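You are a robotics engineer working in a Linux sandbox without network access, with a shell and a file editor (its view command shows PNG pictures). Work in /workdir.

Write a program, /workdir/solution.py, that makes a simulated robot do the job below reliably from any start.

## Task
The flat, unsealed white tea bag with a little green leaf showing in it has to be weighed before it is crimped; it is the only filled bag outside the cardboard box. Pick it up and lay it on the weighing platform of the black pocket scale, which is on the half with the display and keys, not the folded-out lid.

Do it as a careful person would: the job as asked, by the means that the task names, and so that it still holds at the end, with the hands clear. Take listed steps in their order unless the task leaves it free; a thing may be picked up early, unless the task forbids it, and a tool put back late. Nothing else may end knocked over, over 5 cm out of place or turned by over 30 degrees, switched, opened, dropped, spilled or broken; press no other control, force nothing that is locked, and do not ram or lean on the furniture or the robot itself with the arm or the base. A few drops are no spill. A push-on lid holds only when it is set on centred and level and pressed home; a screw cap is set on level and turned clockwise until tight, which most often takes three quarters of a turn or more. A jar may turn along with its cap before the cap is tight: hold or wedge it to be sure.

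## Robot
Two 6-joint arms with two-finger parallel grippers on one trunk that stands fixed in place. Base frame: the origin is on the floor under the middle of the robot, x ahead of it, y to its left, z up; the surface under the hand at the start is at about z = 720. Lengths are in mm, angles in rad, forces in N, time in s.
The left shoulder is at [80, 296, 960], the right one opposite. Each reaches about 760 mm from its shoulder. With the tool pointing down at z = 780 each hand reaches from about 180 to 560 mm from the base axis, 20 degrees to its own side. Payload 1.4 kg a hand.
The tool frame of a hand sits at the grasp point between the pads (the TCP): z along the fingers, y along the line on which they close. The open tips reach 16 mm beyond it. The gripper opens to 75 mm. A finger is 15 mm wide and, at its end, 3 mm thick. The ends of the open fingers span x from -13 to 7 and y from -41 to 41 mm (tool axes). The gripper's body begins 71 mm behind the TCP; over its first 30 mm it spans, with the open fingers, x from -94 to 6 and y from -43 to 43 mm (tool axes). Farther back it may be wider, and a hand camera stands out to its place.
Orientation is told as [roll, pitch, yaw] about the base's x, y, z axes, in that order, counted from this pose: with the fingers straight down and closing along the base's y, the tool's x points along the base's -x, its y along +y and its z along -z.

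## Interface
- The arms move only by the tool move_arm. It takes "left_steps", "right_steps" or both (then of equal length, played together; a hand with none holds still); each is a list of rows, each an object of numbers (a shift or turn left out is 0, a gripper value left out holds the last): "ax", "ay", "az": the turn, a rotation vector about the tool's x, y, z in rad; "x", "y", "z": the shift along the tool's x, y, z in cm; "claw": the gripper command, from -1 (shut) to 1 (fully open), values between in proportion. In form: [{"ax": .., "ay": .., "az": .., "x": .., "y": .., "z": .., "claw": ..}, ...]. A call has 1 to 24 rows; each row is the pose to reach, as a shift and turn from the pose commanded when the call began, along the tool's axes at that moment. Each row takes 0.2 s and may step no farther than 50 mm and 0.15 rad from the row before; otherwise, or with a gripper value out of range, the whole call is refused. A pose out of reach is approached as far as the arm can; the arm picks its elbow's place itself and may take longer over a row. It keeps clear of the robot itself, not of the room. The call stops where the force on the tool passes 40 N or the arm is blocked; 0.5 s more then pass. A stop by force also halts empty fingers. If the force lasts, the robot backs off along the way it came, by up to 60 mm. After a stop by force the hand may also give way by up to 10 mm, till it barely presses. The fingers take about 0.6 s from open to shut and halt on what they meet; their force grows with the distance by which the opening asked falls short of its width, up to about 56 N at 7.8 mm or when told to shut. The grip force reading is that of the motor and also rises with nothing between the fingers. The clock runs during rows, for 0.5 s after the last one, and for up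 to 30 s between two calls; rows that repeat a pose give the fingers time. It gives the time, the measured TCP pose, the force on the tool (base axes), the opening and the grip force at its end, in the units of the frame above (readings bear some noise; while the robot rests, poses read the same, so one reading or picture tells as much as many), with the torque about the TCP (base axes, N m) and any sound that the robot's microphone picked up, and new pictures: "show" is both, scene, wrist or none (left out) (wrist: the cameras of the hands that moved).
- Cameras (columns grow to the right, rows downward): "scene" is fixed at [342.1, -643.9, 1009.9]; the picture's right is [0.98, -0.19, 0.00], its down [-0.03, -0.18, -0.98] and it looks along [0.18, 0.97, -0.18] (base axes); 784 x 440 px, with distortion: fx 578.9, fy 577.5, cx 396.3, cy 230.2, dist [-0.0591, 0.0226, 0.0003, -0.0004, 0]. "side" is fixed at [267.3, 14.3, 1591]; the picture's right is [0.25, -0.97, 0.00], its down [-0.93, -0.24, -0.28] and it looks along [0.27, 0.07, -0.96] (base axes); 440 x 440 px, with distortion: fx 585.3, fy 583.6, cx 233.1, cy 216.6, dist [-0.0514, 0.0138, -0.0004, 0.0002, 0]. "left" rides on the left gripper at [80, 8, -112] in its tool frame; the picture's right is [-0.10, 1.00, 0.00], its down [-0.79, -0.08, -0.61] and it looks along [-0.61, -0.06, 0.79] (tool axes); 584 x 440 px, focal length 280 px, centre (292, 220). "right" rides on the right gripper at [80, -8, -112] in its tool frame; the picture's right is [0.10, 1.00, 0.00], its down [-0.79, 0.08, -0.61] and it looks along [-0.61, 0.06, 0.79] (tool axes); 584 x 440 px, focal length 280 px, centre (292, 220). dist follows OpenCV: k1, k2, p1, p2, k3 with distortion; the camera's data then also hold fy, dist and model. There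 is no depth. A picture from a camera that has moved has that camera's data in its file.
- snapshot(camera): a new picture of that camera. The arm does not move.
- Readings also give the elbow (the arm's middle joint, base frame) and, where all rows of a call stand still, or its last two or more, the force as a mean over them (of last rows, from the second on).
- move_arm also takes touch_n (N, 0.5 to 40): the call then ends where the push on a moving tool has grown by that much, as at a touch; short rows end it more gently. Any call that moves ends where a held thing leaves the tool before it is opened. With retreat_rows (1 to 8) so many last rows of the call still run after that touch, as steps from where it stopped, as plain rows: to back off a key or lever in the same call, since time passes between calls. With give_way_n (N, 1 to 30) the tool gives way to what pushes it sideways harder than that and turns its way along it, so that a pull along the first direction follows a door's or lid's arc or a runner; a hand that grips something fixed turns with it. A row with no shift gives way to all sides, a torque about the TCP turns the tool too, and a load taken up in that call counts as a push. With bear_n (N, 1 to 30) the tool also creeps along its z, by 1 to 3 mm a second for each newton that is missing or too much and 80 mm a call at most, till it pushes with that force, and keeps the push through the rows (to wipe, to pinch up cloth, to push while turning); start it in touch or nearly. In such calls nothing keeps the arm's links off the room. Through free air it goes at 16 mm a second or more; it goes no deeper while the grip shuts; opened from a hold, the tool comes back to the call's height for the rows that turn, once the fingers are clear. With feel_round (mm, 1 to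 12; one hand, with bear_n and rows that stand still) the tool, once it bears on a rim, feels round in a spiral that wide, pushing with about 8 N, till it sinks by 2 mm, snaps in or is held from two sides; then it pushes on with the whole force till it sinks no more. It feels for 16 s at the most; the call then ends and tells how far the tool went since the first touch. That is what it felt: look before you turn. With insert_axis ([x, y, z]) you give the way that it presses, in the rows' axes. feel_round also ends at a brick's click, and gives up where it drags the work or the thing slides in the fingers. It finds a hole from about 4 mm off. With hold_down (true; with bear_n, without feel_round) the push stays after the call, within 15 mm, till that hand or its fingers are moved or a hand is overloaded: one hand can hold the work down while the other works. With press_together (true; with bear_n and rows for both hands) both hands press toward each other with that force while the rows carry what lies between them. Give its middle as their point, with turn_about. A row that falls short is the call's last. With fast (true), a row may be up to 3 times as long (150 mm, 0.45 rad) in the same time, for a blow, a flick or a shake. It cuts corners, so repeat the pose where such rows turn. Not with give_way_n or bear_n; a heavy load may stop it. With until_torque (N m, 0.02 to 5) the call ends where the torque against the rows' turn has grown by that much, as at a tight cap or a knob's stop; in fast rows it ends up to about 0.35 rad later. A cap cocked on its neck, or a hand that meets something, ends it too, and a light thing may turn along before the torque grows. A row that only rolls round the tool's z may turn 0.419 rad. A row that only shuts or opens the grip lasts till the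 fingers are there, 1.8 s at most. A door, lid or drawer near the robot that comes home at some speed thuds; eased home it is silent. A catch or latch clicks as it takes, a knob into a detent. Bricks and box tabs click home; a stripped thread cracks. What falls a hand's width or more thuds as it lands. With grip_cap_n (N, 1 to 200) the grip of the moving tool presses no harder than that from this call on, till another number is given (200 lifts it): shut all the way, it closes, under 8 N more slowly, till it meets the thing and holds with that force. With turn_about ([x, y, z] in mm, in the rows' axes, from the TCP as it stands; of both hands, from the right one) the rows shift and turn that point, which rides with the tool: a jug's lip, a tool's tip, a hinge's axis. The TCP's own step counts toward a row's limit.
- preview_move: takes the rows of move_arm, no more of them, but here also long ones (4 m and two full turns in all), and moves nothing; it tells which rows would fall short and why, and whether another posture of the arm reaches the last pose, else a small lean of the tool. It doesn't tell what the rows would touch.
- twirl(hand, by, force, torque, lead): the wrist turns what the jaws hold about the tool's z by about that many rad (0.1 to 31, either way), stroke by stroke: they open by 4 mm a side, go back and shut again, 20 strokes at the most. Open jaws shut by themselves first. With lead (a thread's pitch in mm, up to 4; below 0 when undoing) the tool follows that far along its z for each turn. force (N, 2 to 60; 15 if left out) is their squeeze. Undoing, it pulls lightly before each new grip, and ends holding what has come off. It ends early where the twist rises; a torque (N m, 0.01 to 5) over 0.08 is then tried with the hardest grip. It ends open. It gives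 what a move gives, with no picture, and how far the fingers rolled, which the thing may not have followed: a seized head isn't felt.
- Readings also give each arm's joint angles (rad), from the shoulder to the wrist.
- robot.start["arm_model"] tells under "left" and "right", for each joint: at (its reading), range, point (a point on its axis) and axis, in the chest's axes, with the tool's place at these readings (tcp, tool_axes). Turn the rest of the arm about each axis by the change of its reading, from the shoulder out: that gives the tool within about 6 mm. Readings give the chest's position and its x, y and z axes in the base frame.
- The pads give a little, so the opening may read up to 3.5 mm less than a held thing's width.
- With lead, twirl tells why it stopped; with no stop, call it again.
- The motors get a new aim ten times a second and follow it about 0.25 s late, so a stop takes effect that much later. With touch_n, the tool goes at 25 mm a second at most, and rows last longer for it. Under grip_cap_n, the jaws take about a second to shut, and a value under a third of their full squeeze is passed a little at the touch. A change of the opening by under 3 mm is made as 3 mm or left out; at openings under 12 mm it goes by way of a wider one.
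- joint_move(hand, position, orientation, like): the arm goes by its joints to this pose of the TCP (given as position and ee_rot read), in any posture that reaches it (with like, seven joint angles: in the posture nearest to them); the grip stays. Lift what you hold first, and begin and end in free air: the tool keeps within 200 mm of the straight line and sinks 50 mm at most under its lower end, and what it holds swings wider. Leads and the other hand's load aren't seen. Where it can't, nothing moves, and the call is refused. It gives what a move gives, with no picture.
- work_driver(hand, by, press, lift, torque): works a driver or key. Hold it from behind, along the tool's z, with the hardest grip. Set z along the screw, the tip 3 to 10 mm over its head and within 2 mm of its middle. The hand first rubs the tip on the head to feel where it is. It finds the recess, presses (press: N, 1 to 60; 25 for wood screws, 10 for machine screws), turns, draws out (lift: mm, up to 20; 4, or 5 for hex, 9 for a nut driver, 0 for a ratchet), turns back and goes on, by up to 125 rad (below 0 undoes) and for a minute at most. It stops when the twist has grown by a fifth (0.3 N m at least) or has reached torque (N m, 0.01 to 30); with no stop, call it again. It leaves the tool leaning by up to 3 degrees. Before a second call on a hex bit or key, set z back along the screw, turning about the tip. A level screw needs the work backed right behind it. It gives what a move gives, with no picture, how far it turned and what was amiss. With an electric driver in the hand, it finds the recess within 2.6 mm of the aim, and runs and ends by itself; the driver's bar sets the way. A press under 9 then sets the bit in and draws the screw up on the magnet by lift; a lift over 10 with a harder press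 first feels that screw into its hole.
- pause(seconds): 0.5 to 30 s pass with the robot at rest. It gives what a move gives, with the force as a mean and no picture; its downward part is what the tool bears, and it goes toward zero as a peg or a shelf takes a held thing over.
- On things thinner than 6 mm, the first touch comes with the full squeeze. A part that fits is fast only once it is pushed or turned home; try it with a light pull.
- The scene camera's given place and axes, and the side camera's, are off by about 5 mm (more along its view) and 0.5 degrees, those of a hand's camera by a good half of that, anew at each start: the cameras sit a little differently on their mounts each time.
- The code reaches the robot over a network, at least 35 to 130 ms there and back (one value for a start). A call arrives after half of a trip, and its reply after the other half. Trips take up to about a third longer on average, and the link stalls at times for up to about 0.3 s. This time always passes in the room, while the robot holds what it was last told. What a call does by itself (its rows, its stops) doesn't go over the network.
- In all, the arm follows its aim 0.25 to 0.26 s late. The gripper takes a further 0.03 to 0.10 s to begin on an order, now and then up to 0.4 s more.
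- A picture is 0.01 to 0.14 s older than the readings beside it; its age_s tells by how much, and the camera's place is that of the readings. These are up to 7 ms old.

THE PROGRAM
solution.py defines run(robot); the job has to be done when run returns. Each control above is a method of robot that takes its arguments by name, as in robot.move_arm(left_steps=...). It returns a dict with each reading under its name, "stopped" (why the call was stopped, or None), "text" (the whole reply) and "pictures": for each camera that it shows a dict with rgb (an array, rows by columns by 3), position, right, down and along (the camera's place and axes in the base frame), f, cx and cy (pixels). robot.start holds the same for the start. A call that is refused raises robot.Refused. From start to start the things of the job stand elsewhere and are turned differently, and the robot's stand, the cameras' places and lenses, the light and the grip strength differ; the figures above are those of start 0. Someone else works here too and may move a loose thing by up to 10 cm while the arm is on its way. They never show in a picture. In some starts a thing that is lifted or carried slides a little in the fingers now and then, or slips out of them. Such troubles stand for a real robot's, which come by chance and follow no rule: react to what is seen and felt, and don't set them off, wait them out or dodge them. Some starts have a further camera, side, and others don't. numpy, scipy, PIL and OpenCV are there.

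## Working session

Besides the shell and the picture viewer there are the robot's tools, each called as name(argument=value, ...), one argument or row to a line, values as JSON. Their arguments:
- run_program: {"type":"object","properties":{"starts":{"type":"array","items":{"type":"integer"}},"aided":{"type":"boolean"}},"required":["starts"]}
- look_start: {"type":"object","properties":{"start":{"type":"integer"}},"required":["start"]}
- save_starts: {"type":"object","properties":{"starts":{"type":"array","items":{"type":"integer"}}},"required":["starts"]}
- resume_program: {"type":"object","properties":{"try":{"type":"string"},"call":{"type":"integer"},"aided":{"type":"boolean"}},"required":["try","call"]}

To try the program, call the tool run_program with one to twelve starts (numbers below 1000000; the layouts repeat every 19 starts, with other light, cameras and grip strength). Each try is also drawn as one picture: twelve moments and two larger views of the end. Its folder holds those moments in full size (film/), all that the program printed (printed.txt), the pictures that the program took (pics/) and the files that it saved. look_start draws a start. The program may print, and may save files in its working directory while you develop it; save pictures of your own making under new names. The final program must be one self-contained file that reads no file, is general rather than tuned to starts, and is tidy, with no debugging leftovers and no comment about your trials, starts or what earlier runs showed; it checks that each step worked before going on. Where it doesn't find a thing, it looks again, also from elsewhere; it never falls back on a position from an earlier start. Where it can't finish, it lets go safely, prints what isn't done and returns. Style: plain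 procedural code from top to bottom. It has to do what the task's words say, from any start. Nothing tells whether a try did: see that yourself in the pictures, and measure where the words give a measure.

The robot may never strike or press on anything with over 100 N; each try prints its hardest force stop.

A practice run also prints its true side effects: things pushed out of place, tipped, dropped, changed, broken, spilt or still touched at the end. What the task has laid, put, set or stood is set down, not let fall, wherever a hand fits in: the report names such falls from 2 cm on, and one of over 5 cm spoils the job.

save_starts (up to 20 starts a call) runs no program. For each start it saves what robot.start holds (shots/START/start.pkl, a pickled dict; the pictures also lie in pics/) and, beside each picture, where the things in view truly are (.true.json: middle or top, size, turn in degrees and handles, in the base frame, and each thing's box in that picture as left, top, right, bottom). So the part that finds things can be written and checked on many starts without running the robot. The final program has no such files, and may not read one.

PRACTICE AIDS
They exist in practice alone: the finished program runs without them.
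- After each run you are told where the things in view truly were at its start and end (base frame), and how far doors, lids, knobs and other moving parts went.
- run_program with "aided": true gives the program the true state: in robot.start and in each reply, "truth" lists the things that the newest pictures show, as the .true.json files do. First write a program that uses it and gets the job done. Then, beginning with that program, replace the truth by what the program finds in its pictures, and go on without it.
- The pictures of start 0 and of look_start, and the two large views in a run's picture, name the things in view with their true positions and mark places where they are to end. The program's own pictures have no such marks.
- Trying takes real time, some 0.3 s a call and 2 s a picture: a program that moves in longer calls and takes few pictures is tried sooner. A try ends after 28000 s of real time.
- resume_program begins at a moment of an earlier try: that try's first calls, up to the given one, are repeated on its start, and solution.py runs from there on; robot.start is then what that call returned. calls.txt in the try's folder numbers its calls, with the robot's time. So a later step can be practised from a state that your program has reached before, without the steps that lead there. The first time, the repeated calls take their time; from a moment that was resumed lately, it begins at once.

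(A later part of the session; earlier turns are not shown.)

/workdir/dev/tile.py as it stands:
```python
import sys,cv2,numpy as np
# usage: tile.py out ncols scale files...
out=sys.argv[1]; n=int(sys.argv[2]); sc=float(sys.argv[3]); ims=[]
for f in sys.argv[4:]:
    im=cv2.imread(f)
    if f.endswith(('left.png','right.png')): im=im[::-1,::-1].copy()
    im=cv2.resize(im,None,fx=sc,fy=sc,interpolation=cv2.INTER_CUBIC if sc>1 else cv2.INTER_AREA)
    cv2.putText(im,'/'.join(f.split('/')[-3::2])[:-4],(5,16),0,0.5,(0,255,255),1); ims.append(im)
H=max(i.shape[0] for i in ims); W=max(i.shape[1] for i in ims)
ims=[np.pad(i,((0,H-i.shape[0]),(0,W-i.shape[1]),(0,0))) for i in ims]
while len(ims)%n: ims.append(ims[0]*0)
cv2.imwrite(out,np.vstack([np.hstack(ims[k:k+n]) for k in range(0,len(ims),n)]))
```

run_program(
  starts=[0,1,2,3,4,5,6,7,8,9],
  aided=true,
)

```text
start 0: the program ran to its end; ended at 12 s after 7 calls; force stops 0; side effects: none; picture: runs/005_start0/film.png
truly, at the start (base frame, mm): unsealed tea bag middle [499.0, 163.0, 725.0], its own corners [[521.0, 203.0, 726.0], [467.0, 196.0, 726.0], [477.0, 126.0, 725.0], [531.0, 134.0, 725.0]], 100% lying open; scale platform top [636.0, -46.0, 740.0], turned 178.0 degrees; crimping iron jaw middle [501.0, 7.0, 735.0], turned to 16.0 degrees (shut 16.0, open 0.0); dried leaf middle [486.0, 88.0, 724.0], turned 8.0 degrees; crimping iron switch middle [538.0, -31.0, 747.0], slid to 7.0 (shut 0.0, open 7.0); dried leaf middle [474.0, 76.0, 724.0], turned 45.0 degrees; mini crimping iron middle [532.0, -12.0, 735.0], turned 93.0 degrees; scale lid middle [577.0, -30.0, 739.0], turned to 179.5 degrees (shut 0.0, open 180.0); dried leaf middle [545.0, 398.0, 724.0], turned 15.0 degrees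; plastic plate middle [665.0, 160.0, 734.0], turned -90.0 degrees; scale tare key middle [620.0, -8.0, 737.0], slid to -0.0 (shut 0.0, open 2.0); scale power key middle [621.0, 3.0, 737.0], slid to -0.0 (shut 0.0, open 2.0); plastic spoon middle [669.0, 126.0, 730.0], turned 71.0 degrees; dried leaf middle [621.0, 404.0, 724.0], turned -28.0 degrees; pocket scale middle [638.0, -33.0, 732.0], turned 178.0 degrees; dried leaf middle [601.0, 478.0, 724.0], turned -55.0 degrees
truly, at the end (base frame, mm): unsealed tea bag middle [499.0, 163.0, 725.0], its own corners [[521.0, 203.0, 726.0], [467.0, 196.0, 726.0], [477.0, 126.0, 725.0], [531.0, 134.0, 725.0]], 100% lying open; scale platform top [636.0, -46.0, 740.0], turned 178.0 degrees; dried leaf middle [486.0, 88.0, 724.0], turned 8.0 degrees; dried leaf middle [474.0, 76.0, 724.0], turned 45.0 degrees; crimping iron jaw middle [501.0, 7.0, 735.0], turned to 16.0 degrees (shut 16.0, open 0.0); mini crimping iron middle [532.0, -12.0, 735.0], turned 93.0 degrees; crimping iron switch middle [538.0, -31.0, 747.0], slid to 7.0 (shut 0.0, open 7.0); plastic plate middle [665.0, 160.0, 734.0], turned -90.0 degrees; plastic spoon middle [669.0, 126.0, 730.0], turned 71.0 degrees; scale lid middle [577.0, -30.0, 739.0], turned to 179.5 degrees (shut 0.0, open 180.0); scale power key middle [621.0, 3.0, 737.0], slid to -0.0 (shut 0.0, open 2.0); scale tare key middle [620.0, -8.0, 737.0], slid to -0.0 (shut 0.0, open 2.0); pocket scale middle [638.0, -33.0, 732.0], turned 178.0 degrees; dried leaf middle [545.0, 398.0, 724.0], turned 15.0 degrees; dried leaf middle [621.0, 404.0, 724.0], turned -28.0 degrees; dried leaf middle [601.0, 478.0, 724.0], turned -55.0 degrees
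truly, parts that move: crimping iron jaw turns from 16 (shut) to 0 (open) degrees: 16 at the start, 16 to 16 on the way, 16 at the end; crimping iron switch slides from 0 (shut) to 7 (open) mm: 7 at the start, 7 to 7 on the way, 7 at the end; scale lid turns from 0 (shut) to 180 (open) degrees: 179.5 at the start, 179.5 to 179.5 on the way, 179.5 at the end; scale tare key slides from 0 (shut) to 2 (open) mm: -0 at the start, -0 to -0 on the way, -0 at the end; scale power key slides from 0 (shut) to 2 (open) mm: -0 at the start, -0 to -0 on the way, -0 at the end

start 1: the program ran to its end; ended at 13 s after 7 calls; force stops 0; side effects: none; picture: runs/005_start1/film.png
truly, at the start (base frame, mm): unsealed tea bag middle [499.0, 163.0, 725.0], its own corners [[521.0, 203.0, 726.0], [467.0, 196.0, 726.0], [477.0, 127.0, 725.0], [531.0, 134.0, 725.0]], 100% lying open; scale platform top [629.0, -59.0, 740.0], turned 84.0 degrees; dried leaf middle [486.0, 88.0, 724.0], turned 8.0 degrees; dried leaf middle [474.0, 76.0, 724.0], turned 45.0 degrees; dried leaf middle [551.0, 344.0, 724.0], turned -15.0 degrees; dried leaf middle [545.0, 398.0, 724.0], turned 15.0 degrees; crimping iron jaw middle [501.0, 7.0, 735.0], turned to 16.0 degrees (shut 16.0, open 0.0); mini crimping iron middle [532.0, -12.0, 735.0], turned 93.0 degrees; plastic plate middle [665.0, 160.0, 734.0], turned -90.0 degrees; dried leaf middle [621.0, 405.0, 724.0], turned -28.0 degrees; plastic spoon middle [669.0, 126.0, 730.0], turned 71.0 degrees; dried leaf middle [601.0, 478.0, 724.0], turned -55.0 degrees; leaf sack middle [627.0, -307.0, 908.0], turned -90.0 degrees; scale lid middle [648.0, -1.0, 739.0], turned to 180.0 degrees (shut 0.0, open 180.0); pocket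 scale middle [642.0, -62.0, 732.0], turned 84.0 degrees; scale tare key middle [668.0, -46.0, 737.0], slid to -0.0 (shut 0.0, open 2.0)
truly, at the end (base frame, mm): unsealed tea bag middle [499.0, 163.0, 725.0], its own corners [[521.0, 203.0, 726.0], [467.0, 196.0, 726.0], [477.0, 127.0, 725.0], [531.0, 134.0, 725.0]], 100% lying open; scale platform top [629.0, -59.0, 740.0], turned 84.0 degrees; dried leaf middle [486.0, 88.0, 724.0], turned 8.0 degrees; dried leaf middle [474.0, 76.0, 724.0], turned 45.0 degrees; crimping iron jaw middle [501.0, 7.0, 735.0], turned to 16.0 degrees (shut 16.0, open 0.0); mini crimping iron middle [532.0, -12.0, 735.0], turned 93.0 degrees; plastic plate middle [665.0, 160.0, 734.0], turned -90.0 degrees; plastic spoon middle [669.0, 126.0, 730.0], turned 71.0 degrees; dried leaf middle [551.0, 344.0, 724.0], turned -15.0 degrees; scale lid middle [648.0, -1.0, 739.0], turned to 180.0 degrees (shut 0.0, open 180.0); dried leaf middle [545.0, 398.0, 724.0], turned 15.0 degrees; pocket scale middle [642.0, -62.0, 732.0], turned 84.0 degrees; scale tare key middle [668.0, -46.0, 737.0], slid to -0.0 (shut 0.0, open 2.0); scale power key middle [679.0, -47.0, 737.0], slid to -0.0 (shut 0.0, open 2.0); dried leaf middle [621.0, 405.0, 724.0], turned -28.0 degrees; dried leaf middle [601.0, 478.0, 724.0], turned -55.0 degrees
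truly, parts that move: crimping iron jaw turns from 16 (shut) to 0 (open) degrees: 16 at the start, 16 to 16 on the way, 16 at the end; scale lid turns from 0 (shut) to 180 (open) degrees: 180 at the start, 180 to 180 on the way, 180 at the end; scale tare key slides from 0 (shut) to 2 (open) mm: -0 at the start, -0 to -0 on the way, -0 at the end; scale power key slides from 0 (shut) to 2 (open) mm: -0 at the start, -0 to -0 on the way, -0 at the end; crimping iron switch slides from 0 (shut) to 7 (open) mm: 7 at the start, 7 to 7 on the way, 7 at the end

start 2: the program ran to its end; ended at 13 s after 7 calls; force stops 0; side effects: none; picture: runs/005_start2/film.png
truly, at the start (base frame, mm): unsealed tea bag middle [499.0, 113.0, 725.0], its own corners [[521.0, 153.0, 726.0], [467.0, 146.0, 726.0], [477.0, 77.0, 725.0], [531.0, 84.0, 725.0]], 100% lying open; scale platform top [653.0, -89.0, 740.0], turned -100.0 degrees; dried leaf middle [486.0, 38.0, 724.0], turned 8.0 degrees; dried leaf middle [551.0, 294.0, 724.0], turned -15.0 degrees; dried leaf middle [474.0, 26.0, 724.0], turned 45.0 degrees; dried leaf middle [545.0, 348.0, 724.0], turned 15.0 degrees; crimping iron jaw middle [501.0, -43.0, 735.0], turned to 16.0 degrees (shut 16.0, open 0.0); dried leaf middle [621.0, 355.0, 724.0], turned -28.0 degrees; mini crimping iron middle [532.0, -62.0, 735.0], turned 93.0 degrees; plastic plate middle [665.0, 110.0, 734.0], turned -90.0 degrees; plastic spoon middle [669.0, 76.0, 730.0], turned 71.0 degrees; dried leaf middle [601.0, 428.0, 724.0], turned -55.0 degrees; scale power key middle [602.0, -98.0, 737.0], slid to -0.0 (shut 0.0, open 2.0); scale tare key middle [613.0, -99.0, 737.0], slid to -0.0 (shut 0.0, open 2.0)
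truly, at the end (base frame, mm): unsealed tea bag middle [499.0, 113.0, 725.0], its own corners [[521.0, 153.0, 726.0], [467.0, 146.0, 726.0], [477.0, 77.0, 725.0], [531.0, 84.0, 725.0]], 100% lying open; scale platform top [653.0, -89.0, 740.0], turned -100.0 degrees; dried leaf middle [486.0, 38.0, 724.0], turned 8.0 degrees; dried leaf middle [474.0, 26.0, 724.0], turned 45.0 degrees; crimping iron jaw middle [501.0, -43.0, 735.0], turned to 16.0 degrees (shut 16.0, open 0.0); mini crimping iron middle [532.0, -62.0, 735.0], turned 93.0 degrees; plastic plate middle [665.0, 110.0, 734.0], turned -90.0 degrees; plastic spoon middle [669.0, 76.0, 730.0], turned 71.0 degrees; dried leaf middle [551.0, 294.0, 724.0], turned -15.0 degrees; scale power key middle [602.0, -98.0, 737.0], slid to -0.0 (shut 0.0, open 2.0); scale tare key middle [613.0, -99.0, 737.0], slid to -0.0 (shut 0.0, open 2.0); pocket scale middle [640.0, -85.0, 732.0], turned -100.0 degrees; dried leaf middle [545.0, 348.0, 724.0], turned 15.0 degrees; scale lid middle [630.0, -145.0, 739.0], turned to 180.0 degrees (shut 0.0, open 180.0); dried leaf middle [621.0, 355.0, 724.0], turned -28.0 degrees; dried leaf middle [601.0, 428.0, 724.0], turned -55.0 degrees
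truly, parts that move: crimping iron jaw turns from 16 (shut) to 0 (open) degrees: 16 at the start, 16 to 16 on the way, 16 at the end; scale power key slides from 0 (shut) to 2 (open) mm: -0 at the start, -0 to -0 on the way, -0 at the end; scale tare key slides from 0 (shut) to 2 (open) mm: -0 at the start, -0 to -0 on the way, -0 at the end; crimping iron switch slides from 0 (shut) to 7 (open) mm: 7 at the start, 7 to 7 on the way, 7 at the end; scale lid turns from 0 (shut) to 180 (open) degrees: 180 at the start, 180 to 180 on the way, 180 at the end

start 3: the program ran to its end; ended at 13 s after 7 calls; force stops 0; side effects: none; picture: runs/005_start3/film.png
truly, at the start (base frame, mm): unsealed tea bag middle [499.0, 163.0, 725.0], its own corners [[521.0, 203.0, 726.0], [467.0, 196.0, 726.0], [477.0, 127.0, 725.0], [531.0, 134.0, 725.0]], 100% lying open; scale platform top [645.0, -47.0, 740.0], turned -102.0 degrees; crimping iron jaw middle [501.0, 7.0, 735.0], turned to 16.0 degrees (shut 16.0, open 0.0); dried leaf middle [474.0, 76.0, 724.0], turned 45.0 degrees; dried leaf middle [486.0, 88.0, 724.0], turned 8.0 degrees; mini crimping iron middle [532.0, -12.0, 735.0], turned 93.0 degrees; scale power key middle [594.0, -53.0, 737.0], slid to -0.0 (shut 0.0, open 2.0); scale tare key middle [604.0, -56.0, 737.0], slid to -0.0 (shut 0.0, open 2.0); scale lid middle [620.0, -102.0, 739.0], turned to 180.0 degrees (shut 0.0, open 180.0); leaf sack middle [627.0, -307.0, 908.0], turned -90.0 degrees; pocket scale middle [632.0, -42.0, 732.0], turned -102.0 degrees; dried leaf middle [551.0, 344.0, 724.0], turned -15.0 degrees; dried leaf middle [545.0, 398.0, 724.0], turned 15.0 degrees; plastic plate middle [665.0, 160.0, 734.0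], turned -90.0 degrees
truly, at the end (base frame, mm): unsealed tea bag middle [499.0, 163.0, 725.0], its own corners [[521.0, 203.0, 726.0], [467.0, 196.0, 726.0], [477.0, 127.0, 725.0], [531.0, 134.0, 725.0]], 100% lying open; scale platform top [645.0, -47.0, 740.0], turned -102.0 degrees; dried leaf middle [486.0, 88.0, 724.0], turned 8.0 degrees; dried leaf middle [474.0, 76.0, 724.0], turned 45.0 degrees; crimping iron jaw middle [501.0, 7.0, 735.0], turned to 16.0 degrees (shut 16.0, open 0.0); mini crimping iron middle [532.0, -12.0, 735.0], turned 93.0 degrees; plastic plate middle [665.0, 160.0, 734.0], turned -90.0 degrees; dried leaf middle [551.0, 344.0, 724.0], turned -15.0 degrees; plastic spoon middle [669.0, 126.0, 730.0], turned 71.0 degrees; scale power key middle [594.0, -53.0, 737.0], slid to -0.0 (shut 0.0, open 2.0); scale tare key middle [604.0, -56.0, 737.0], slid to -0.0 (shut 0.0, open 2.0); dried leaf middle [545.0, 398.0, 724.0], turned 15.0 degrees; pocket scale middle [632.0, -42.0, 732.0], turned -102.0 degrees; dried leaf middle [621.0, 405.0, 724.0], turned -28.0 degrees; scale lid middle [620.0, -102.0, 739.0], turned to 180.0 degrees (shut 0.0, open 180.0); dried leaf middle [601.0, 478.0, 724.0], turned -55.0 degrees
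truly, parts that move: crimping iron jaw turns from 16 (shut) to 0 (open) degrees: 16 at the start, 16 to 16 on the way, 16 at the end; scale power key slides from 0 (shut) to 2 (open) mm: -0 at the start, -0 to -0 on the way, -0 at the end; scale tare key slides from 0 (shut) to 2 (open) mm: -0 at the start, -0 to -0 on the way, -0 at the end; scale lid turns from 0 (shut) to 180 (open) degrees: 180 at the start, 180 to 180 on the way, 180 at the end; crimping iron switch slides from 0 (shut) to 7 (open) mm: 7 at the start, 7 to 7 on the way, 7 at the end

start 4: the program ran to its end; ended at 14 s after 7 calls; force stops 0; side effects: none; picture: runs/005_start4/film.png
truly, at the start (base frame, mm): unsealed tea bag middle [499.0, 113.0, 725.0], its own corners [[521.0, 153.0, 726.0], [467.0, 146.0, 726.0], [477.0, 76.0, 725.0], [531.0, 84.0, 725.0]], 100% lying open; scale platform top [663.0, -106.0, 740.0], turned -151.0 degrees; crimping iron jaw middle [501.0, -43.0, 735.0], turned to 16.0 degrees (shut 16.0, open 0.0); dried leaf middle [474.0, 26.0, 724.0], turned 45.0 degrees; dried leaf middle [486.0, 38.0, 724.0], turned 8.0 degrees; mini crimping iron middle [532.0, -62.0, 735.0], turned 93.0 degrees; scale lid middle [605.0, -123.0, 739.0], turned to 180.0 degrees (shut 0.0, open 180.0); scale power key middle [624.0, -72.0, 737.0], slid to -0.0 (shut 0.0, open 2.0); scale tare key middle [629.0, -81.0, 737.0], slid to -0.0 (shut 0.0, open 2.0); leaf sack middle [627.0, -357.0, 908.0], turned -90.0 degrees; pocket scale middle [658.0, -94.0, 732.0], turned -151.0 degrees; plastic plate middle [665.0, 110.0, 734.0], turned -90.0 degrees; plastic spoon middle [669.0, 76.0, 730.0], turned 71.0 degrees
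truly, at the end (base frame, mm): unsealed tea bag middle [499.0, 113.0, 725.0], its own corners [[521.0, 153.0, 726.0], [467.0, 146.0, 726.0], [477.0, 76.0, 725.0], [531.0, 84.0, 725.0]], 100% lying open; scale platform top [663.0, -106.0, 740.0], turned -151.0 degrees; dried leaf middle [486.0, 38.0, 724.0], turned 8.0 degrees; dried leaf middle [474.0, 26.0, 724.0], turned 45.0 degrees; crimping iron jaw middle [501.0, -43.0, 735.0], turned to 16.0 degrees (shut 16.0, open 0.0); mini crimping iron middle [532.0, -62.0, 735.0], turned 93.0 degrees; plastic plate middle [665.0, 110.0, 734.0], turned -90.0 degrees; plastic spoon middle [669.0, 76.0, 730.0], turned 71.0 degrees; scale power key middle [624.0, -72.0, 737.0], slid to -0.0 (shut 0.0, open 2.0); scale tare key middle [629.0, -81.0, 737.0], slid to -0.0 (shut 0.0, open 2.0); scale lid middle [605.0, -123.0, 739.0], turned to 180.0 degrees (shut 0.0, open 180.0); pocket scale middle [658.0, -94.0, 732.0], turned -151.0 degrees; dried leaf middle [545.0, 348.0, 724.0], turned 15.0 degrees; dried leaf middle [621.0, 354.0, 724.0], turned -28.0 degrees; dried leaf middle [827.0, 39.0, 724.0], turned -82.0 degrees; dried leaf middle [818.0, -22.0, 724.0], turned -125.0 degrees
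truly, parts that move: crimping iron jaw turns from 16 (shut) to 0 (open) degrees: 16 at the start, 16 to 16 on the way, 16 at the end; scale lid turns from 0 (shut) to 180 (open) degrees: 180 at the start, 180 to 180 on the way, 180 at the end; scale power key slides from 0 (shut) to 2 (open) mm: -0 at the start, -0 to -0 on the way, -0 at the end; scale tare key slides from 0 (shut) to 2 (open) mm: -0 at the start, -0 to -0 on the way, -0 at the end; crimping iron switch slides from 0 (shut) to 7 (open) mm: 7 at the start, 7 to 7 on the way, 7 at the end

start 5: the program ran to its end; ended at 13 s after 7 calls; force stops 0; side effects: none; picture: runs/005_start5/film.png
truly, at the start (base frame, mm): unsealed tea bag middle [499.0, 163.0, 725.0], its own corners [[521.0, 203.0, 726.0], [467.0, 196.0, 726.0], [477.0, 126.0, 725.0], [531.0, 134.0, 725.0]], 100% lying open; scale platform top [648.0, -29.0, 740.0], turned -20.0 degrees; dried leaf middle [474.0, 76.0, 724.0], turned 45.0 degrees; dried leaf middle [486.0, 88.0, 724.0], turned 8.0 degrees; crimping iron jaw middle [501.0, 7.0, 735.0], turned to 16.0 degrees (shut 16.0, open 0.0); mini crimping iron middle [532.0, -12.0, 735.0], turned 93.0 degrees; dried leaf middle [552.0, 344.0, 724.0], turned -15.0 degrees; dried leaf middle [545.0, 398.0, 724.0], turned 15.0 degrees; leaf sack middle [627.0, -307.0, 908.0], turned -90.0 degrees; scale power key middle [647.0, -81.0, 737.0], slid to -0.0 (shut 0.0, open 2.0); scale tare key middle [650.0, -70.0, 737.0], slid to -0.0 (shut 0.0, open 2.0); pocket scale middle [641.0, -41.0, 732.0], turned -20.0 degrees; plastic plate middle [665.0, 160.0, 734.0], turned -90.0 degrees; plastic spoon middle [669.0, 126.0, 730.0], turned 71.0 degrees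; dried leaf middle [621.0, 404.0, 724.0], turned -28.0 degrees; scale lid middle [698.0, -62.0, 739.0], turned to 180.0 degrees (shut 0.0, open 180.0)
truly, at the end (base frame, mm): unsealed tea bag middle [499.0, 163.0, 725.0], its own corners [[521.0, 203.0, 726.0], [467.0, 196.0, 726.0], [477.0, 126.0, 725.0], [531.0, 134.0, 725.0]], 100% lying open; scale platform top [648.0, -29.0, 740.0], turned -20.0 degrees; dried leaf middle [486.0, 88.0, 724.0], turned 8.0 degrees; dried leaf middle [474.0, 76.0, 724.0], turned 45.0 degrees; crimping iron jaw middle [501.0, 7.0, 735.0], turned to 16.0 degrees (shut 16.0, open 0.0); mini crimping iron middle [532.0, -12.0, 735.0], turned 93.0 degrees; plastic plate middle [665.0, 160.0, 734.0], turned -90.0 degrees; plastic spoon middle [669.0, 126.0, 730.0], turned 71.0 degrees; dried leaf middle [552.0, 344.0, 724.0], turned -15.0 degrees; dried leaf middle [545.0, 398.0, 724.0], turned 15.0 degrees; pocket scale middle [641.0, -41.0, 732.0], turned -20.0 degrees; scale tare key middle [650.0, -70.0, 737.0], slid to -0.0 (shut 0.0, open 2.0); dried leaf middle [621.0, 404.0, 724.0], turned -28.0 degrees; scale power key middle [647.0, -81.0, 737.0], slid to -0.0 (shut 0.0, open 2.0); scale lid middle [698.0, -62.0, 739.0], turned to 180.0 degrees (shut 0.0, open 180.0); dried leaf middle [601.0, 478.0, 724.0], turned -55.0 degrees
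truly, parts that move: crimping iron jaw turns from 16 (shut) to 0 (open) degrees: 16 at the start, 16 to 16 on the way, 16 at the end; scale power key slides from 0 (shut) to 2 (open) mm: -0 at the start, -0 to -0 on the way, -0 at the end; scale tare key slides from 0 (shut) to 2 (open) mm: -0 at the start, -0 to -0 on the way, -0 at the end; scale lid turns from 0 (shut) to 180 (open) degrees: 180 at the start, 180 to 180 on the way, 180 at the end; crimping iron switch slides from 0 (shut) to 7 (open) mm: 7 at the start, 7 to 7 on the way, 7 at the end

start 6: the program ran to its end; ended at 13 s after 7 calls; force stops 0; side effects: none; picture: runs/005_start6/film.png
truly, at the start (base frame, mm): unsealed tea bag middle [499.0, 113.0, 725.0], its own corners [[521.0, 153.0, 726.0], [467.0, 146.0, 726.0], [477.0, 76.0, 725.0], [531.0, 84.0, 725.0]], 100% lying open; scale platform top [658.0, -105.0, 740.0], turned -154.0 degrees; dried leaf middle [486.0, 38.0, 724.0], turned 8.0 degrees; dried leaf middle [474.0, 26.0, 724.0], turned 45.0 degrees; crimping iron jaw middle [501.0, -43.0, 735.0], turned to 16.0 degrees (shut 16.0, open 0.0); mini crimping iron middle [532.0, -62.0, 735.0], turned 93.0 degrees; dried leaf middle [545.0, 348.0, 724.0], turned 15.0 degrees; plastic plate middle [665.0, 110.0, 734.0], turned -90.0 degrees; plastic spoon middle [669.0, 76.0, 730.0], turned 71.0 degrees; scale lid middle [599.0, -119.0, 739.0], turned to 180.0 degrees (shut 0.0, open 180.0); scale power key middle [621.0, -68.0, 737.0], slid to -0.0 (shut 0.0, open 2.0); dried leaf middle [621.0, 354.0, 724.0], turned -28.0 degrees; scale tare key middle [626.0, -78.0, 737.0], slid to -0.0 (shut 0.0, open 2.0); leaf sack middle [627.0, -357.0, 908.0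], turned -90.0 degrees; pocket scale middle [654.0, -92.0, 732.0], turned -154.0 degrees
truly, at the end (base frame, mm): unsealed tea bag middle [499.0, 113.0, 725.0], its own corners [[521.0, 153.0, 726.0], [467.0, 146.0, 726.0], [477.0, 76.0, 725.0], [531.0, 84.0, 725.0]], 100% lying open; scale platform top [658.0, -105.0, 740.0], turned -154.0 degrees; dried leaf middle [486.0, 38.0, 724.0], turned 8.0 degrees; dried leaf middle [474.0, 26.0, 724.0], turned 45.0 degrees; crimping iron jaw middle [501.0, -43.0, 735.0], turned to 16.0 degrees (shut 16.0, open 0.0); mini crimping iron middle [532.0, -62.0, 735.0], turned 93.0 degrees; plastic plate middle [665.0, 110.0, 734.0], turned -90.0 degrees; plastic spoon middle [669.0, 76.0, 730.0], turned 71.0 degrees; scale power key middle [621.0, -68.0, 737.0], slid to -0.0 (shut 0.0, open 2.0); scale tare key middle [626.0, -78.0, 737.0], slid to -0.0 (shut 0.0, open 2.0); scale lid middle [599.0, -119.0, 739.0], turned to 180.0 degrees (shut 0.0, open 180.0); pocket scale middle [654.0, -92.0, 732.0], turned -154.0 degrees; dried leaf middle [545.0, 348.0, 724.0], turned 15.0 degrees; dried leaf middle [621.0, 354.0, 724.0], turned -28.0 degrees; dried leaf middle [827.0, 39.0, 724.0], turned -82.0 degrees; dried leaf middle [818.0, -22.0, 724.0], turned -125.0 degrees
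truly, parts that move: crimping iron jaw turns from 16 (shut) to 0 (open) degrees: 16 at the start, 16 to 16 on the way, 16 at the end; scale lid turns from 0 (shut) to 180 (open) degrees: 180 at the start, 180 to 180 on the way, 180 at the end; scale power key slides from 0 (shut) to 2 (open) mm: -0 at the start, -0 to -0 on the way, -0 at the end; scale tare key slides from 0 (shut) to 2 (open) mm: -0 at the start, -0 to -0 on the way, -0 at the end; crimping iron switch slides from 0 (shut) to 7 (open) mm: 7 at the start, 7 to 7 on the way, 7 at the end

start 7: the program ran to its end; ended at 13 s after 7 calls; force stops 0; side effects: none; picture: runs/005_start7/film.png
truly, at the start (base frame, mm): unsealed tea bag middle [499.0, 163.0, 725.0], its own corners [[521.0, 203.0, 726.0], [467.0, 196.0, 726.0], [477.0, 126.0, 725.0], [531.0, 134.0, 725.0]], 100% lying open; scale platform top [630.0, -66.0, 740.0], turned -107.0 degrees; dried leaf middle [474.0, 76.0, 724.0], turned 45.0 degrees; dried leaf middle [486.0, 88.0, 724.0], turned 8.0 degrees; crimping iron jaw middle [501.0, 7.0, 735.0], turned to 16.0 degrees (shut 16.0, open 0.0); crimping iron switch middle [539.0, -31.0, 747.0], slid to 7.0 (shut 0.0, open 7.0); mini crimping iron middle [532.0, -12.0, 735.0], turned 93.0 degrees; scale power key middle [578.0, -68.0, 737.0], slid to -0.0 (shut 0.0, open 2.0); scale tare key middle [588.0, -71.0, 737.0], slid to -0.0 (shut 0.0, open 2.0); scale lid middle [600.0, -119.0, 739.0], turned to 180.0 degrees (shut 0.0, open 180.0); pocket scale middle [617.0, -60.0, 732.0], turned -107.0 degrees; dried leaf middle [545.0, 398.0, 724.0], turned 15.0 degrees; plastic plate middle [665.0, 160.0, 734.0], turned -90.0 degrees; leaf sack middle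 [627.0, -307.0, 908.0], turned -90.0 degrees; plastic spoon middle [669.0, 126.0, 730.0], turned 71.0 degrees; dried leaf middle [621.0, 404.0, 724.0], turned -28.0 degrees
truly, at the end (base frame, mm): unsealed tea bag middle [499.0, 163.0, 725.0], its own corners [[521.0, 203.0, 726.0], [467.0, 196.0, 726.0], [477.0, 126.0, 725.0], [531.0, 134.0, 725.0]], 100% lying open; scale platform top [630.0, -66.0, 740.0], turned -107.0 degrees; dried leaf middle [486.0, 88.0, 724.0], turned 8.0 degrees; dried leaf middle [474.0, 76.0, 724.0], turned 45.0 degrees; crimping iron jaw middle [501.0, 7.0, 735.0], turned to 16.0 degrees (shut 16.0, open 0.0); mini crimping iron middle [532.0, -12.0, 735.0], turned 93.0 degrees; crimping iron switch middle [539.0, -31.0, 747.0], slid to 7.0 (shut 0.0, open 7.0); plastic plate middle [665.0, 160.0, 734.0], turned -90.0 degrees; plastic spoon middle [669.0, 126.0, 730.0], turned 71.0 degrees; scale power key middle [578.0, -68.0, 737.0], slid to -0.0 (shut 0.0, open 2.0); scale tare key middle [588.0, -71.0, 737.0], slid to -0.0 (shut 0.0, open 2.0); pocket scale middle [617.0, -60.0, 732.0], turned -107.0 degrees; dried leaf middle [545.0, 398.0, 724.0], turned 15.0 degrees; scale lid middle [600.0, -119.0, 739.0], turned to 180.0 degrees (shut 0.0, open 180.0); dried leaf middle [621.0, 404.0, 724.0], turned -28.0 degrees; dried leaf middle [601.0, 478.0, 724.0], turned -55.0 degrees
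truly, parts that move: crimping iron jaw turns from 16 (shut) to 0 (open) degrees: 16 at the start, 16 to 16 on the way, 16 at the end; crimping iron switch slides from 0 (shut) to 7 (open) mm: 7 at the start, 7 to 7 on the way, 7 at the end; scale power key slides from 0 (shut) to 2 (open) mm: -0 at the start, -0 to -0 on the way, -0 at the end; scale tare key slides from 0 (shut) to 2 (open) mm: -0 at the start, -0 to -0 on the way, -0 at the end; scale lid turns from 0 (shut) to 180 (open) degrees: 180 at the start, 180 to 180 on the way, 180 at the end

start 8: the program ran to its end; ended at 13 s after 7 calls; force stops 0; side effects: none; picture: runs/005_start8/film.png
truly, at the start (base frame, mm): unsealed tea bag middle [499.0, 113.0, 725.0], its own corners [[521.0, 153.0, 726.0], [467.0, 146.0, 726.0], [477.0, 76.0, 725.0], [531.0, 84.0, 725.0]], 100% lying open; scale platform top [649.0, -111.0, 740.0], turned -82.0 degrees; crimping iron jaw middle [501.0, -43.0, 735.0], turned to 16.0 degrees (shut 16.0, open 0.0); mini crimping iron middle [532.0, -62.0, 735.0], turned 93.0 degrees; dried leaf middle [474.0, 26.0, 724.0], turned 45.0 degrees; dried leaf middle [486.0, 38.0, 724.0], turned 8.0 degrees; scale power key middle [603.0, -135.0, 737.0], slid to -0.0 (shut 0.0, open 2.0); leaf sack middle [627.0, -357.0, 908.0], turned -90.0 degrees; scale tare key middle [614.0, -133.0, 737.0], slid to -0.0 (shut 0.0, open 2.0); scale lid middle [644.0, -171.0, 739.0], turned to 180.0 degrees (shut 0.0, open 180.0); pocket scale middle [636.0, -111.0, 732.0], turned -82.0 degrees; dried leaf middle [552.0, 294.0, 724.0], turned -15.0 degrees; plastic plate middle [665.0, 110.0, 734.0], turned -90.0 degrees; crimping iron cord middle [552.0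, -490.0, 729.0]; plastic spoon middle [669.0, 76.0, 730.0], turned 71.0 degrees; dried leaf middle [621.0, 354.0, 724.0], turned -28.0 degrees
truly, at the end (base frame, mm): unsealed tea bag middle [499.0, 113.0, 725.0], its own corners [[521.0, 153.0, 726.0], [467.0, 146.0, 726.0], [477.0, 76.0, 725.0], [531.0, 84.0, 725.0]], 100% lying open; scale platform top [649.0, -111.0, 740.0], turned -82.0 degrees; dried leaf middle [486.0, 38.0, 724.0], turned 8.0 degrees; dried leaf middle [474.0, 26.0, 724.0], turned 45.0 degrees; crimping iron jaw middle [501.0, -43.0, 735.0], turned to 16.0 degrees (shut 16.0, open 0.0); mini crimping iron middle [532.0, -62.0, 735.0], turned 93.0 degrees; plastic plate middle [665.0, 110.0, 734.0], turned -90.0 degrees; plastic spoon middle [669.0, 76.0, 730.0], turned 71.0 degrees; dried leaf middle [552.0, 294.0, 724.0], turned -15.0 degrees; dried leaf middle [545.0, 348.0, 724.0], turned 15.0 degrees; scale power key middle [603.0, -135.0, 737.0], slid to -0.0 (shut 0.0, open 2.0); pocket scale middle [636.0, -111.0, 732.0], turned -82.0 degrees; scale tare key middle [614.0, -133.0, 737.0], slid to -0.0 (shut 0.0, open 2.0); dried leaf middle [621.0, 354.0, 724.0], turned -28.0 degrees; scale lid middle [644.0, -171.0, 739.0], turned to 180.0 degrees (shut 0.0, open 180.0); dried leaf middle [827.0, 39.0, 724.0], turned -82.0 degrees
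truly, parts that move: crimping iron jaw turns from 16 (shut) to 0 (open) degrees: 16 at the start, 16 to 16 on the way, 16 at the end; scale power key slides from 0 (shut) to 2 (open) mm: -0 at the start, -0 to -0 on the way, -0 at the end; scale tare key slides from 0 (shut) to 2 (open) mm: -0 at the start, -0 to -0 on the way, -0 at the end; scale lid turns from 0 (shut) to 180 (open) degrees: 180 at the start, 180 to 180 on the way, 180 at the end; crimping iron switch slides from 0 (shut) to 7 (open) mm: 7 at the start, 7 to 7 on the way, 7 at the end

start 9: the program ran to its end; ended at 13 s after 7 calls; force stops 0; side effects: none; picture: runs/005_start9/film.png
truly, at the start (base frame, mm): unsealed tea bag middle [499.0, 113.0, 725.0], its own corners [[521.0, 153.0, 726.0], [467.0, 146.0, 726.0], [477.0, 76.0, 725.0], [531.0, 84.0, 725.0]], 100% lying open; scale platform top [596.0, -82.0, 740.0], turned 0.0 degrees; dried leaf middle [486.0, 38.0, 724.0], turned 8.0 degrees; dried leaf middle [474.0, 26.0, 724.0], turned 45.0 degrees; crimping iron jaw middle [501.0, -43.0, 735.0], turned to 16.0 degrees (shut 16.0, open 0.0); mini crimping iron middle [532.0, -62.0, 735.0], turned 93.0 degrees; dried leaf middle [552.0, 294.0, 724.0], turned -15.0 degrees; dried leaf middle [545.0, 348.0, 724.0], turned 15.0 degrees; pocket scale middle [594.0, -95.0, 732.0], turned 0.0 degrees; scale tare key middle [613.0, -119.0, 737.0], slid to -0.0 (shut 0.0, open 2.0); scale power key middle [613.0, -130.0, 737.0], slid to -0.0 (shut 0.0, open 2.0); plastic plate middle [665.0, 110.0, 734.0], turned -90.0 degrees; plastic spoon middle [669.0, 76.0, 730.0], turned 71.0 degrees; dried leaf middle [621.0, 354.0, 724.0], turned -28.0 degrees;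 scale lid middle [655.0, -95.0, 739.0], turned to 180.0 degrees (shut 0.0, open 180.0); leaf sack middle [627.0, -357.0, 908.0], turned -90.0 degrees
truly, at the end (base frame, mm): unsealed tea bag middle [499.0, 113.0, 725.0], its own corners [[521.0, 153.0, 726.0], [467.0, 146.0, 726.0], [477.0, 76.0, 725.0], [531.0, 84.0, 725.0]], 100% lying open; scale platform top [596.0, -82.0, 740.0], turned 0.0 degrees; dried leaf middle [486.0, 38.0, 724.0], turned 8.0 degrees; dried leaf middle [474.0, 26.0, 724.0], turned 45.0 degrees; crimping iron jaw middle [501.0, -43.0, 735.0], turned to 16.0 degrees (shut 16.0, open 0.0); mini crimping iron middle [532.0, -62.0, 735.0], turned 93.0 degrees; plastic plate middle [665.0, 110.0, 734.0], turned -90.0 degrees; plastic spoon middle [669.0, 76.0, 730.0], turned 71.0 degrees; dried leaf middle [552.0, 294.0, 724.0], turned -15.0 degrees; pocket scale middle [594.0, -95.0, 732.0], turned 0.0 degrees; scale tare key middle [613.0, -119.0, 737.0], slid to -0.0 (shut 0.0, open 2.0); scale lid middle [655.0, -95.0, 739.0], turned to 180.0 degrees (shut 0.0, open 180.0); scale power key middle [613.0, -130.0, 737.0], slid to -0.0 (shut 0.0, open 2.0); dried leaf middle [621.0, 354.0, 724.0], turned -28.0 degrees; dried leaf middle [827.0, 39.0, 724.0], turned -82.0 degrees; dried leaf middle [833.0, 15.0, 724.0], turned -115.0 degrees
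truly, parts that move: crimping iron jaw turns from 16 (shut) to 0 (open) degrees: 16 at the start, 16 to 16 on the way, 16 at the end; scale tare key slides from 0 (shut) to 2 (open) mm: -0 at the start, -0 to -0 on the way, -0 at the end; scale power key slides from 0 (shut) to 2 (open) mm: -0 at the start, -0 to -0 on the way, -0 at the end; scale lid turns from 0 (shut) to 180 (open) degrees: 180 at the start, 180 to 180 on the way, 180 at the end; crimping iron switch slides from 0 (shut) to 7 (open) mm: 7 at the start, 7 to 7 on the way, 7 at the end
```

```bash
cd /workdir; F=""; for r in 0 6 7; do P=runs/005_start$r/pics; L=($(ls $P/*right.png)); M=($(ls $P/*left.png)); F="$F ${M[1]} ${L[1]} ${L[2]} ${L[3]}"; done; python3 dev/tile.py dev/a.png 4 0.85 $F
```

```text
(no output)
```

View /workdir/dev/a.png

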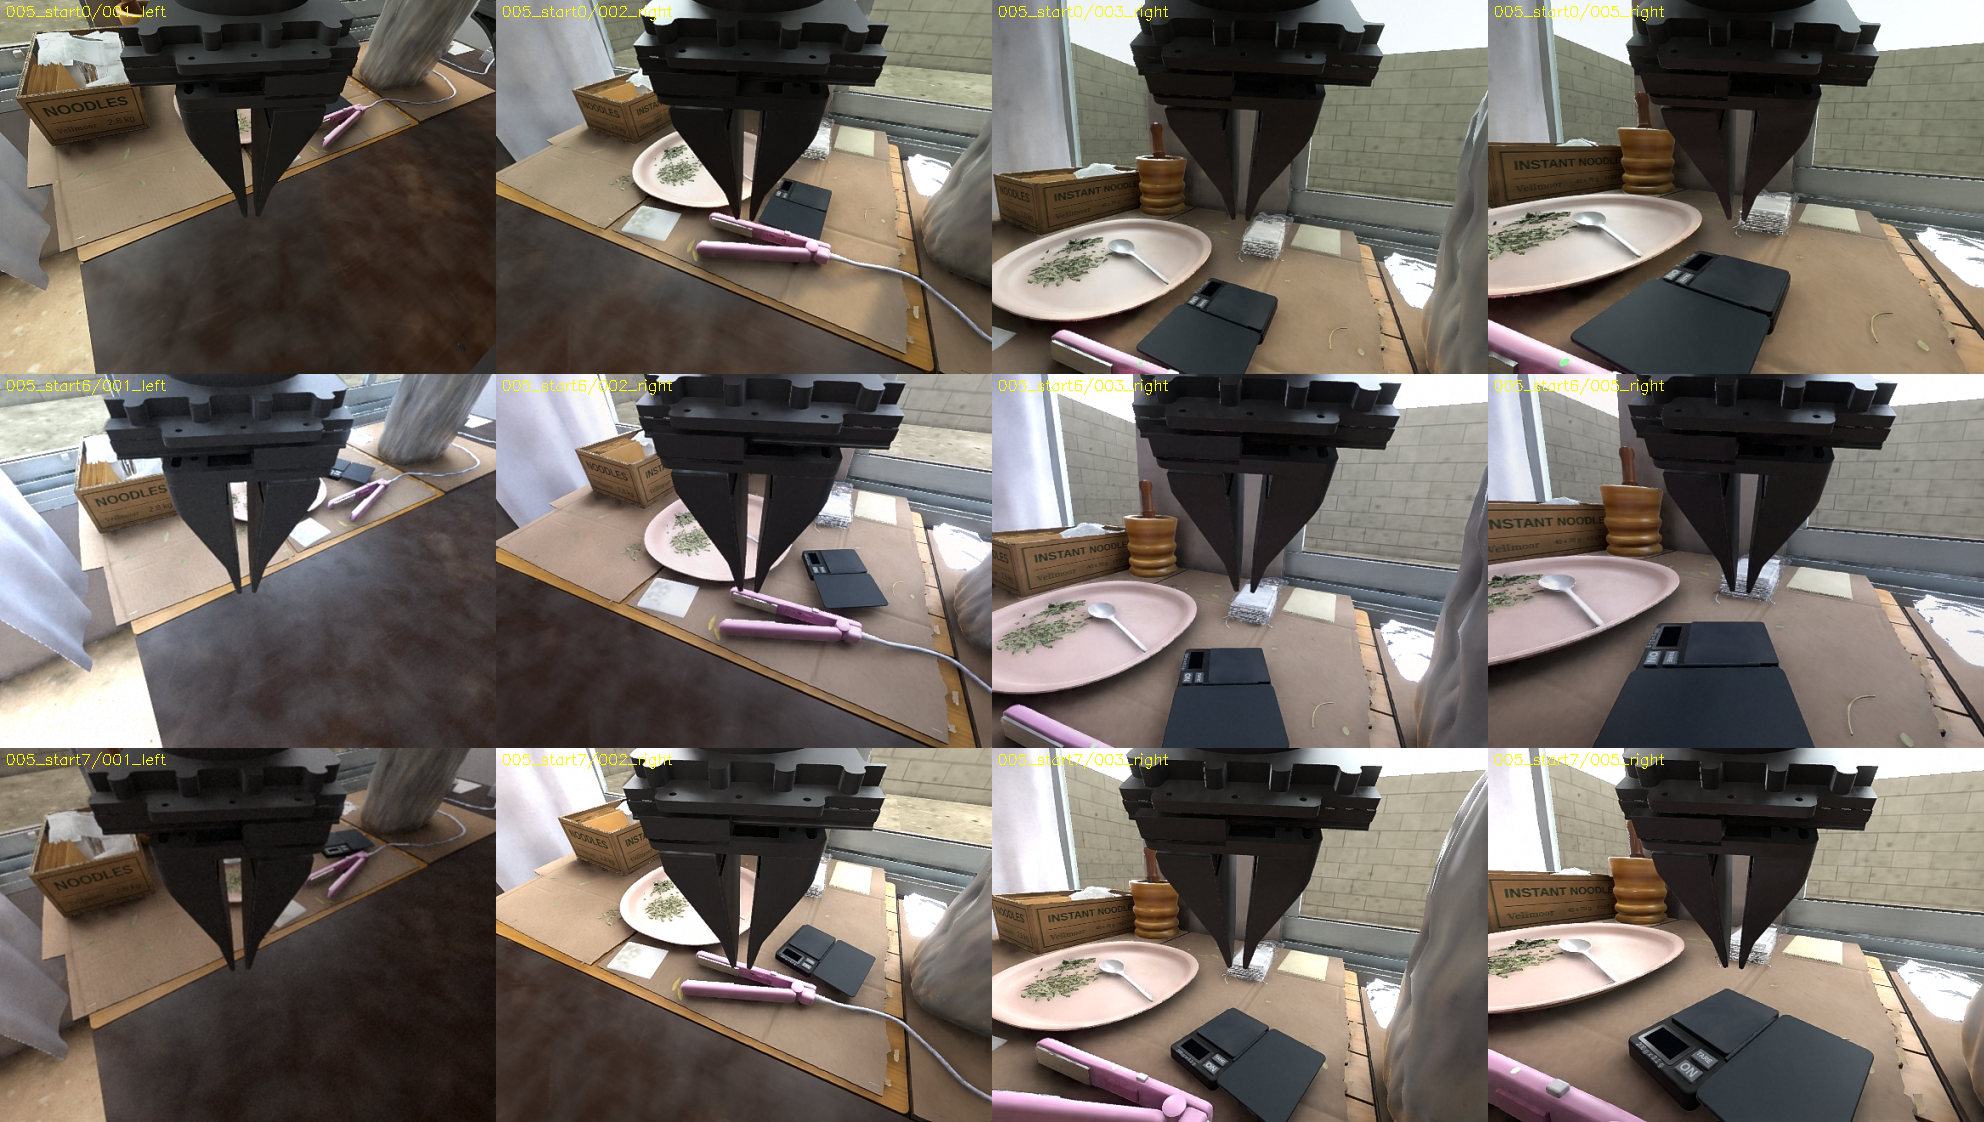

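```bash
cd /workdir; python3 - <<'E'
import cv2,glob,numpy as np
ims=[]
for r in (7,1,5,9,8,4):
    f=sorted(glob.glob(f'runs/005_start{r}/pics/*right.png'))[3]
    im=cv2.imread(f)[::-1,::-1][240:440,110:500]
    im=(255*(im/255.)**0.65).astype(np.uint8)
    ims.append(cv2.resize(im,None,fx=2.4,fy=2.4,interpolation=cv2.INTER_CUBIC))
cv2.imwrite('dev/a.png',np.vstack([np.hstack(ims[k:k+2]) for k in (0,2,4)]))
E
python3 - <<'E'
import json,glob,numpy as np
L={}
for i in range(19):
    T={}
    for f in glob.glob(f'/workdir/shots/{i}/pics/*.true.json'):
        for t in json.load(open(f))['things']: T.setdefault(t['name'],t)
    if 'pocket scale' not in T: continue
    s=T['pocket scale']; a=np.radians(s['yaw']); R=np.array([[np.cos(a),-np.sin(a),0],[np.sin(a),np.cos(a),0],[0,0,1]])
    c=np.array(s['centre'])*[1,1,0]+[0,0,740]
    for n,k in (('scale platform','top'),('scale lid','centre'),('scale lid','pivot'),('scale lid','handles'),('scale tare key','centre'),('scale power key','centre')):
        if n in T: L.setdefault(n+k,[]).append(R.T@(np.ravel(T[n][k])-c))
for k,v in L.items(): print(k,np.mean(v,0).round(1),np.std(v,0).round(1))
E
```

```text
scale platformtop [ 2.1 13.5  0. ] [0.3 0.4 0. ]
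scale lidcentre [61.1  0.2 -1. ] [0.4 0.5 0. ]
scale lidpivot [30.9  0.   1. ] [0.4 0.4 0. ]
scale lidhandles [89.5  0.2 -1. ] [0.4 0.6 0. ]
scale tare keycentre [ 19.  -24.4  -3. ] [0.4 0.4 0. ]
scale power keycentre [ 19.1 -35.4  -3. ] [0.3 0.4 0. ]
```

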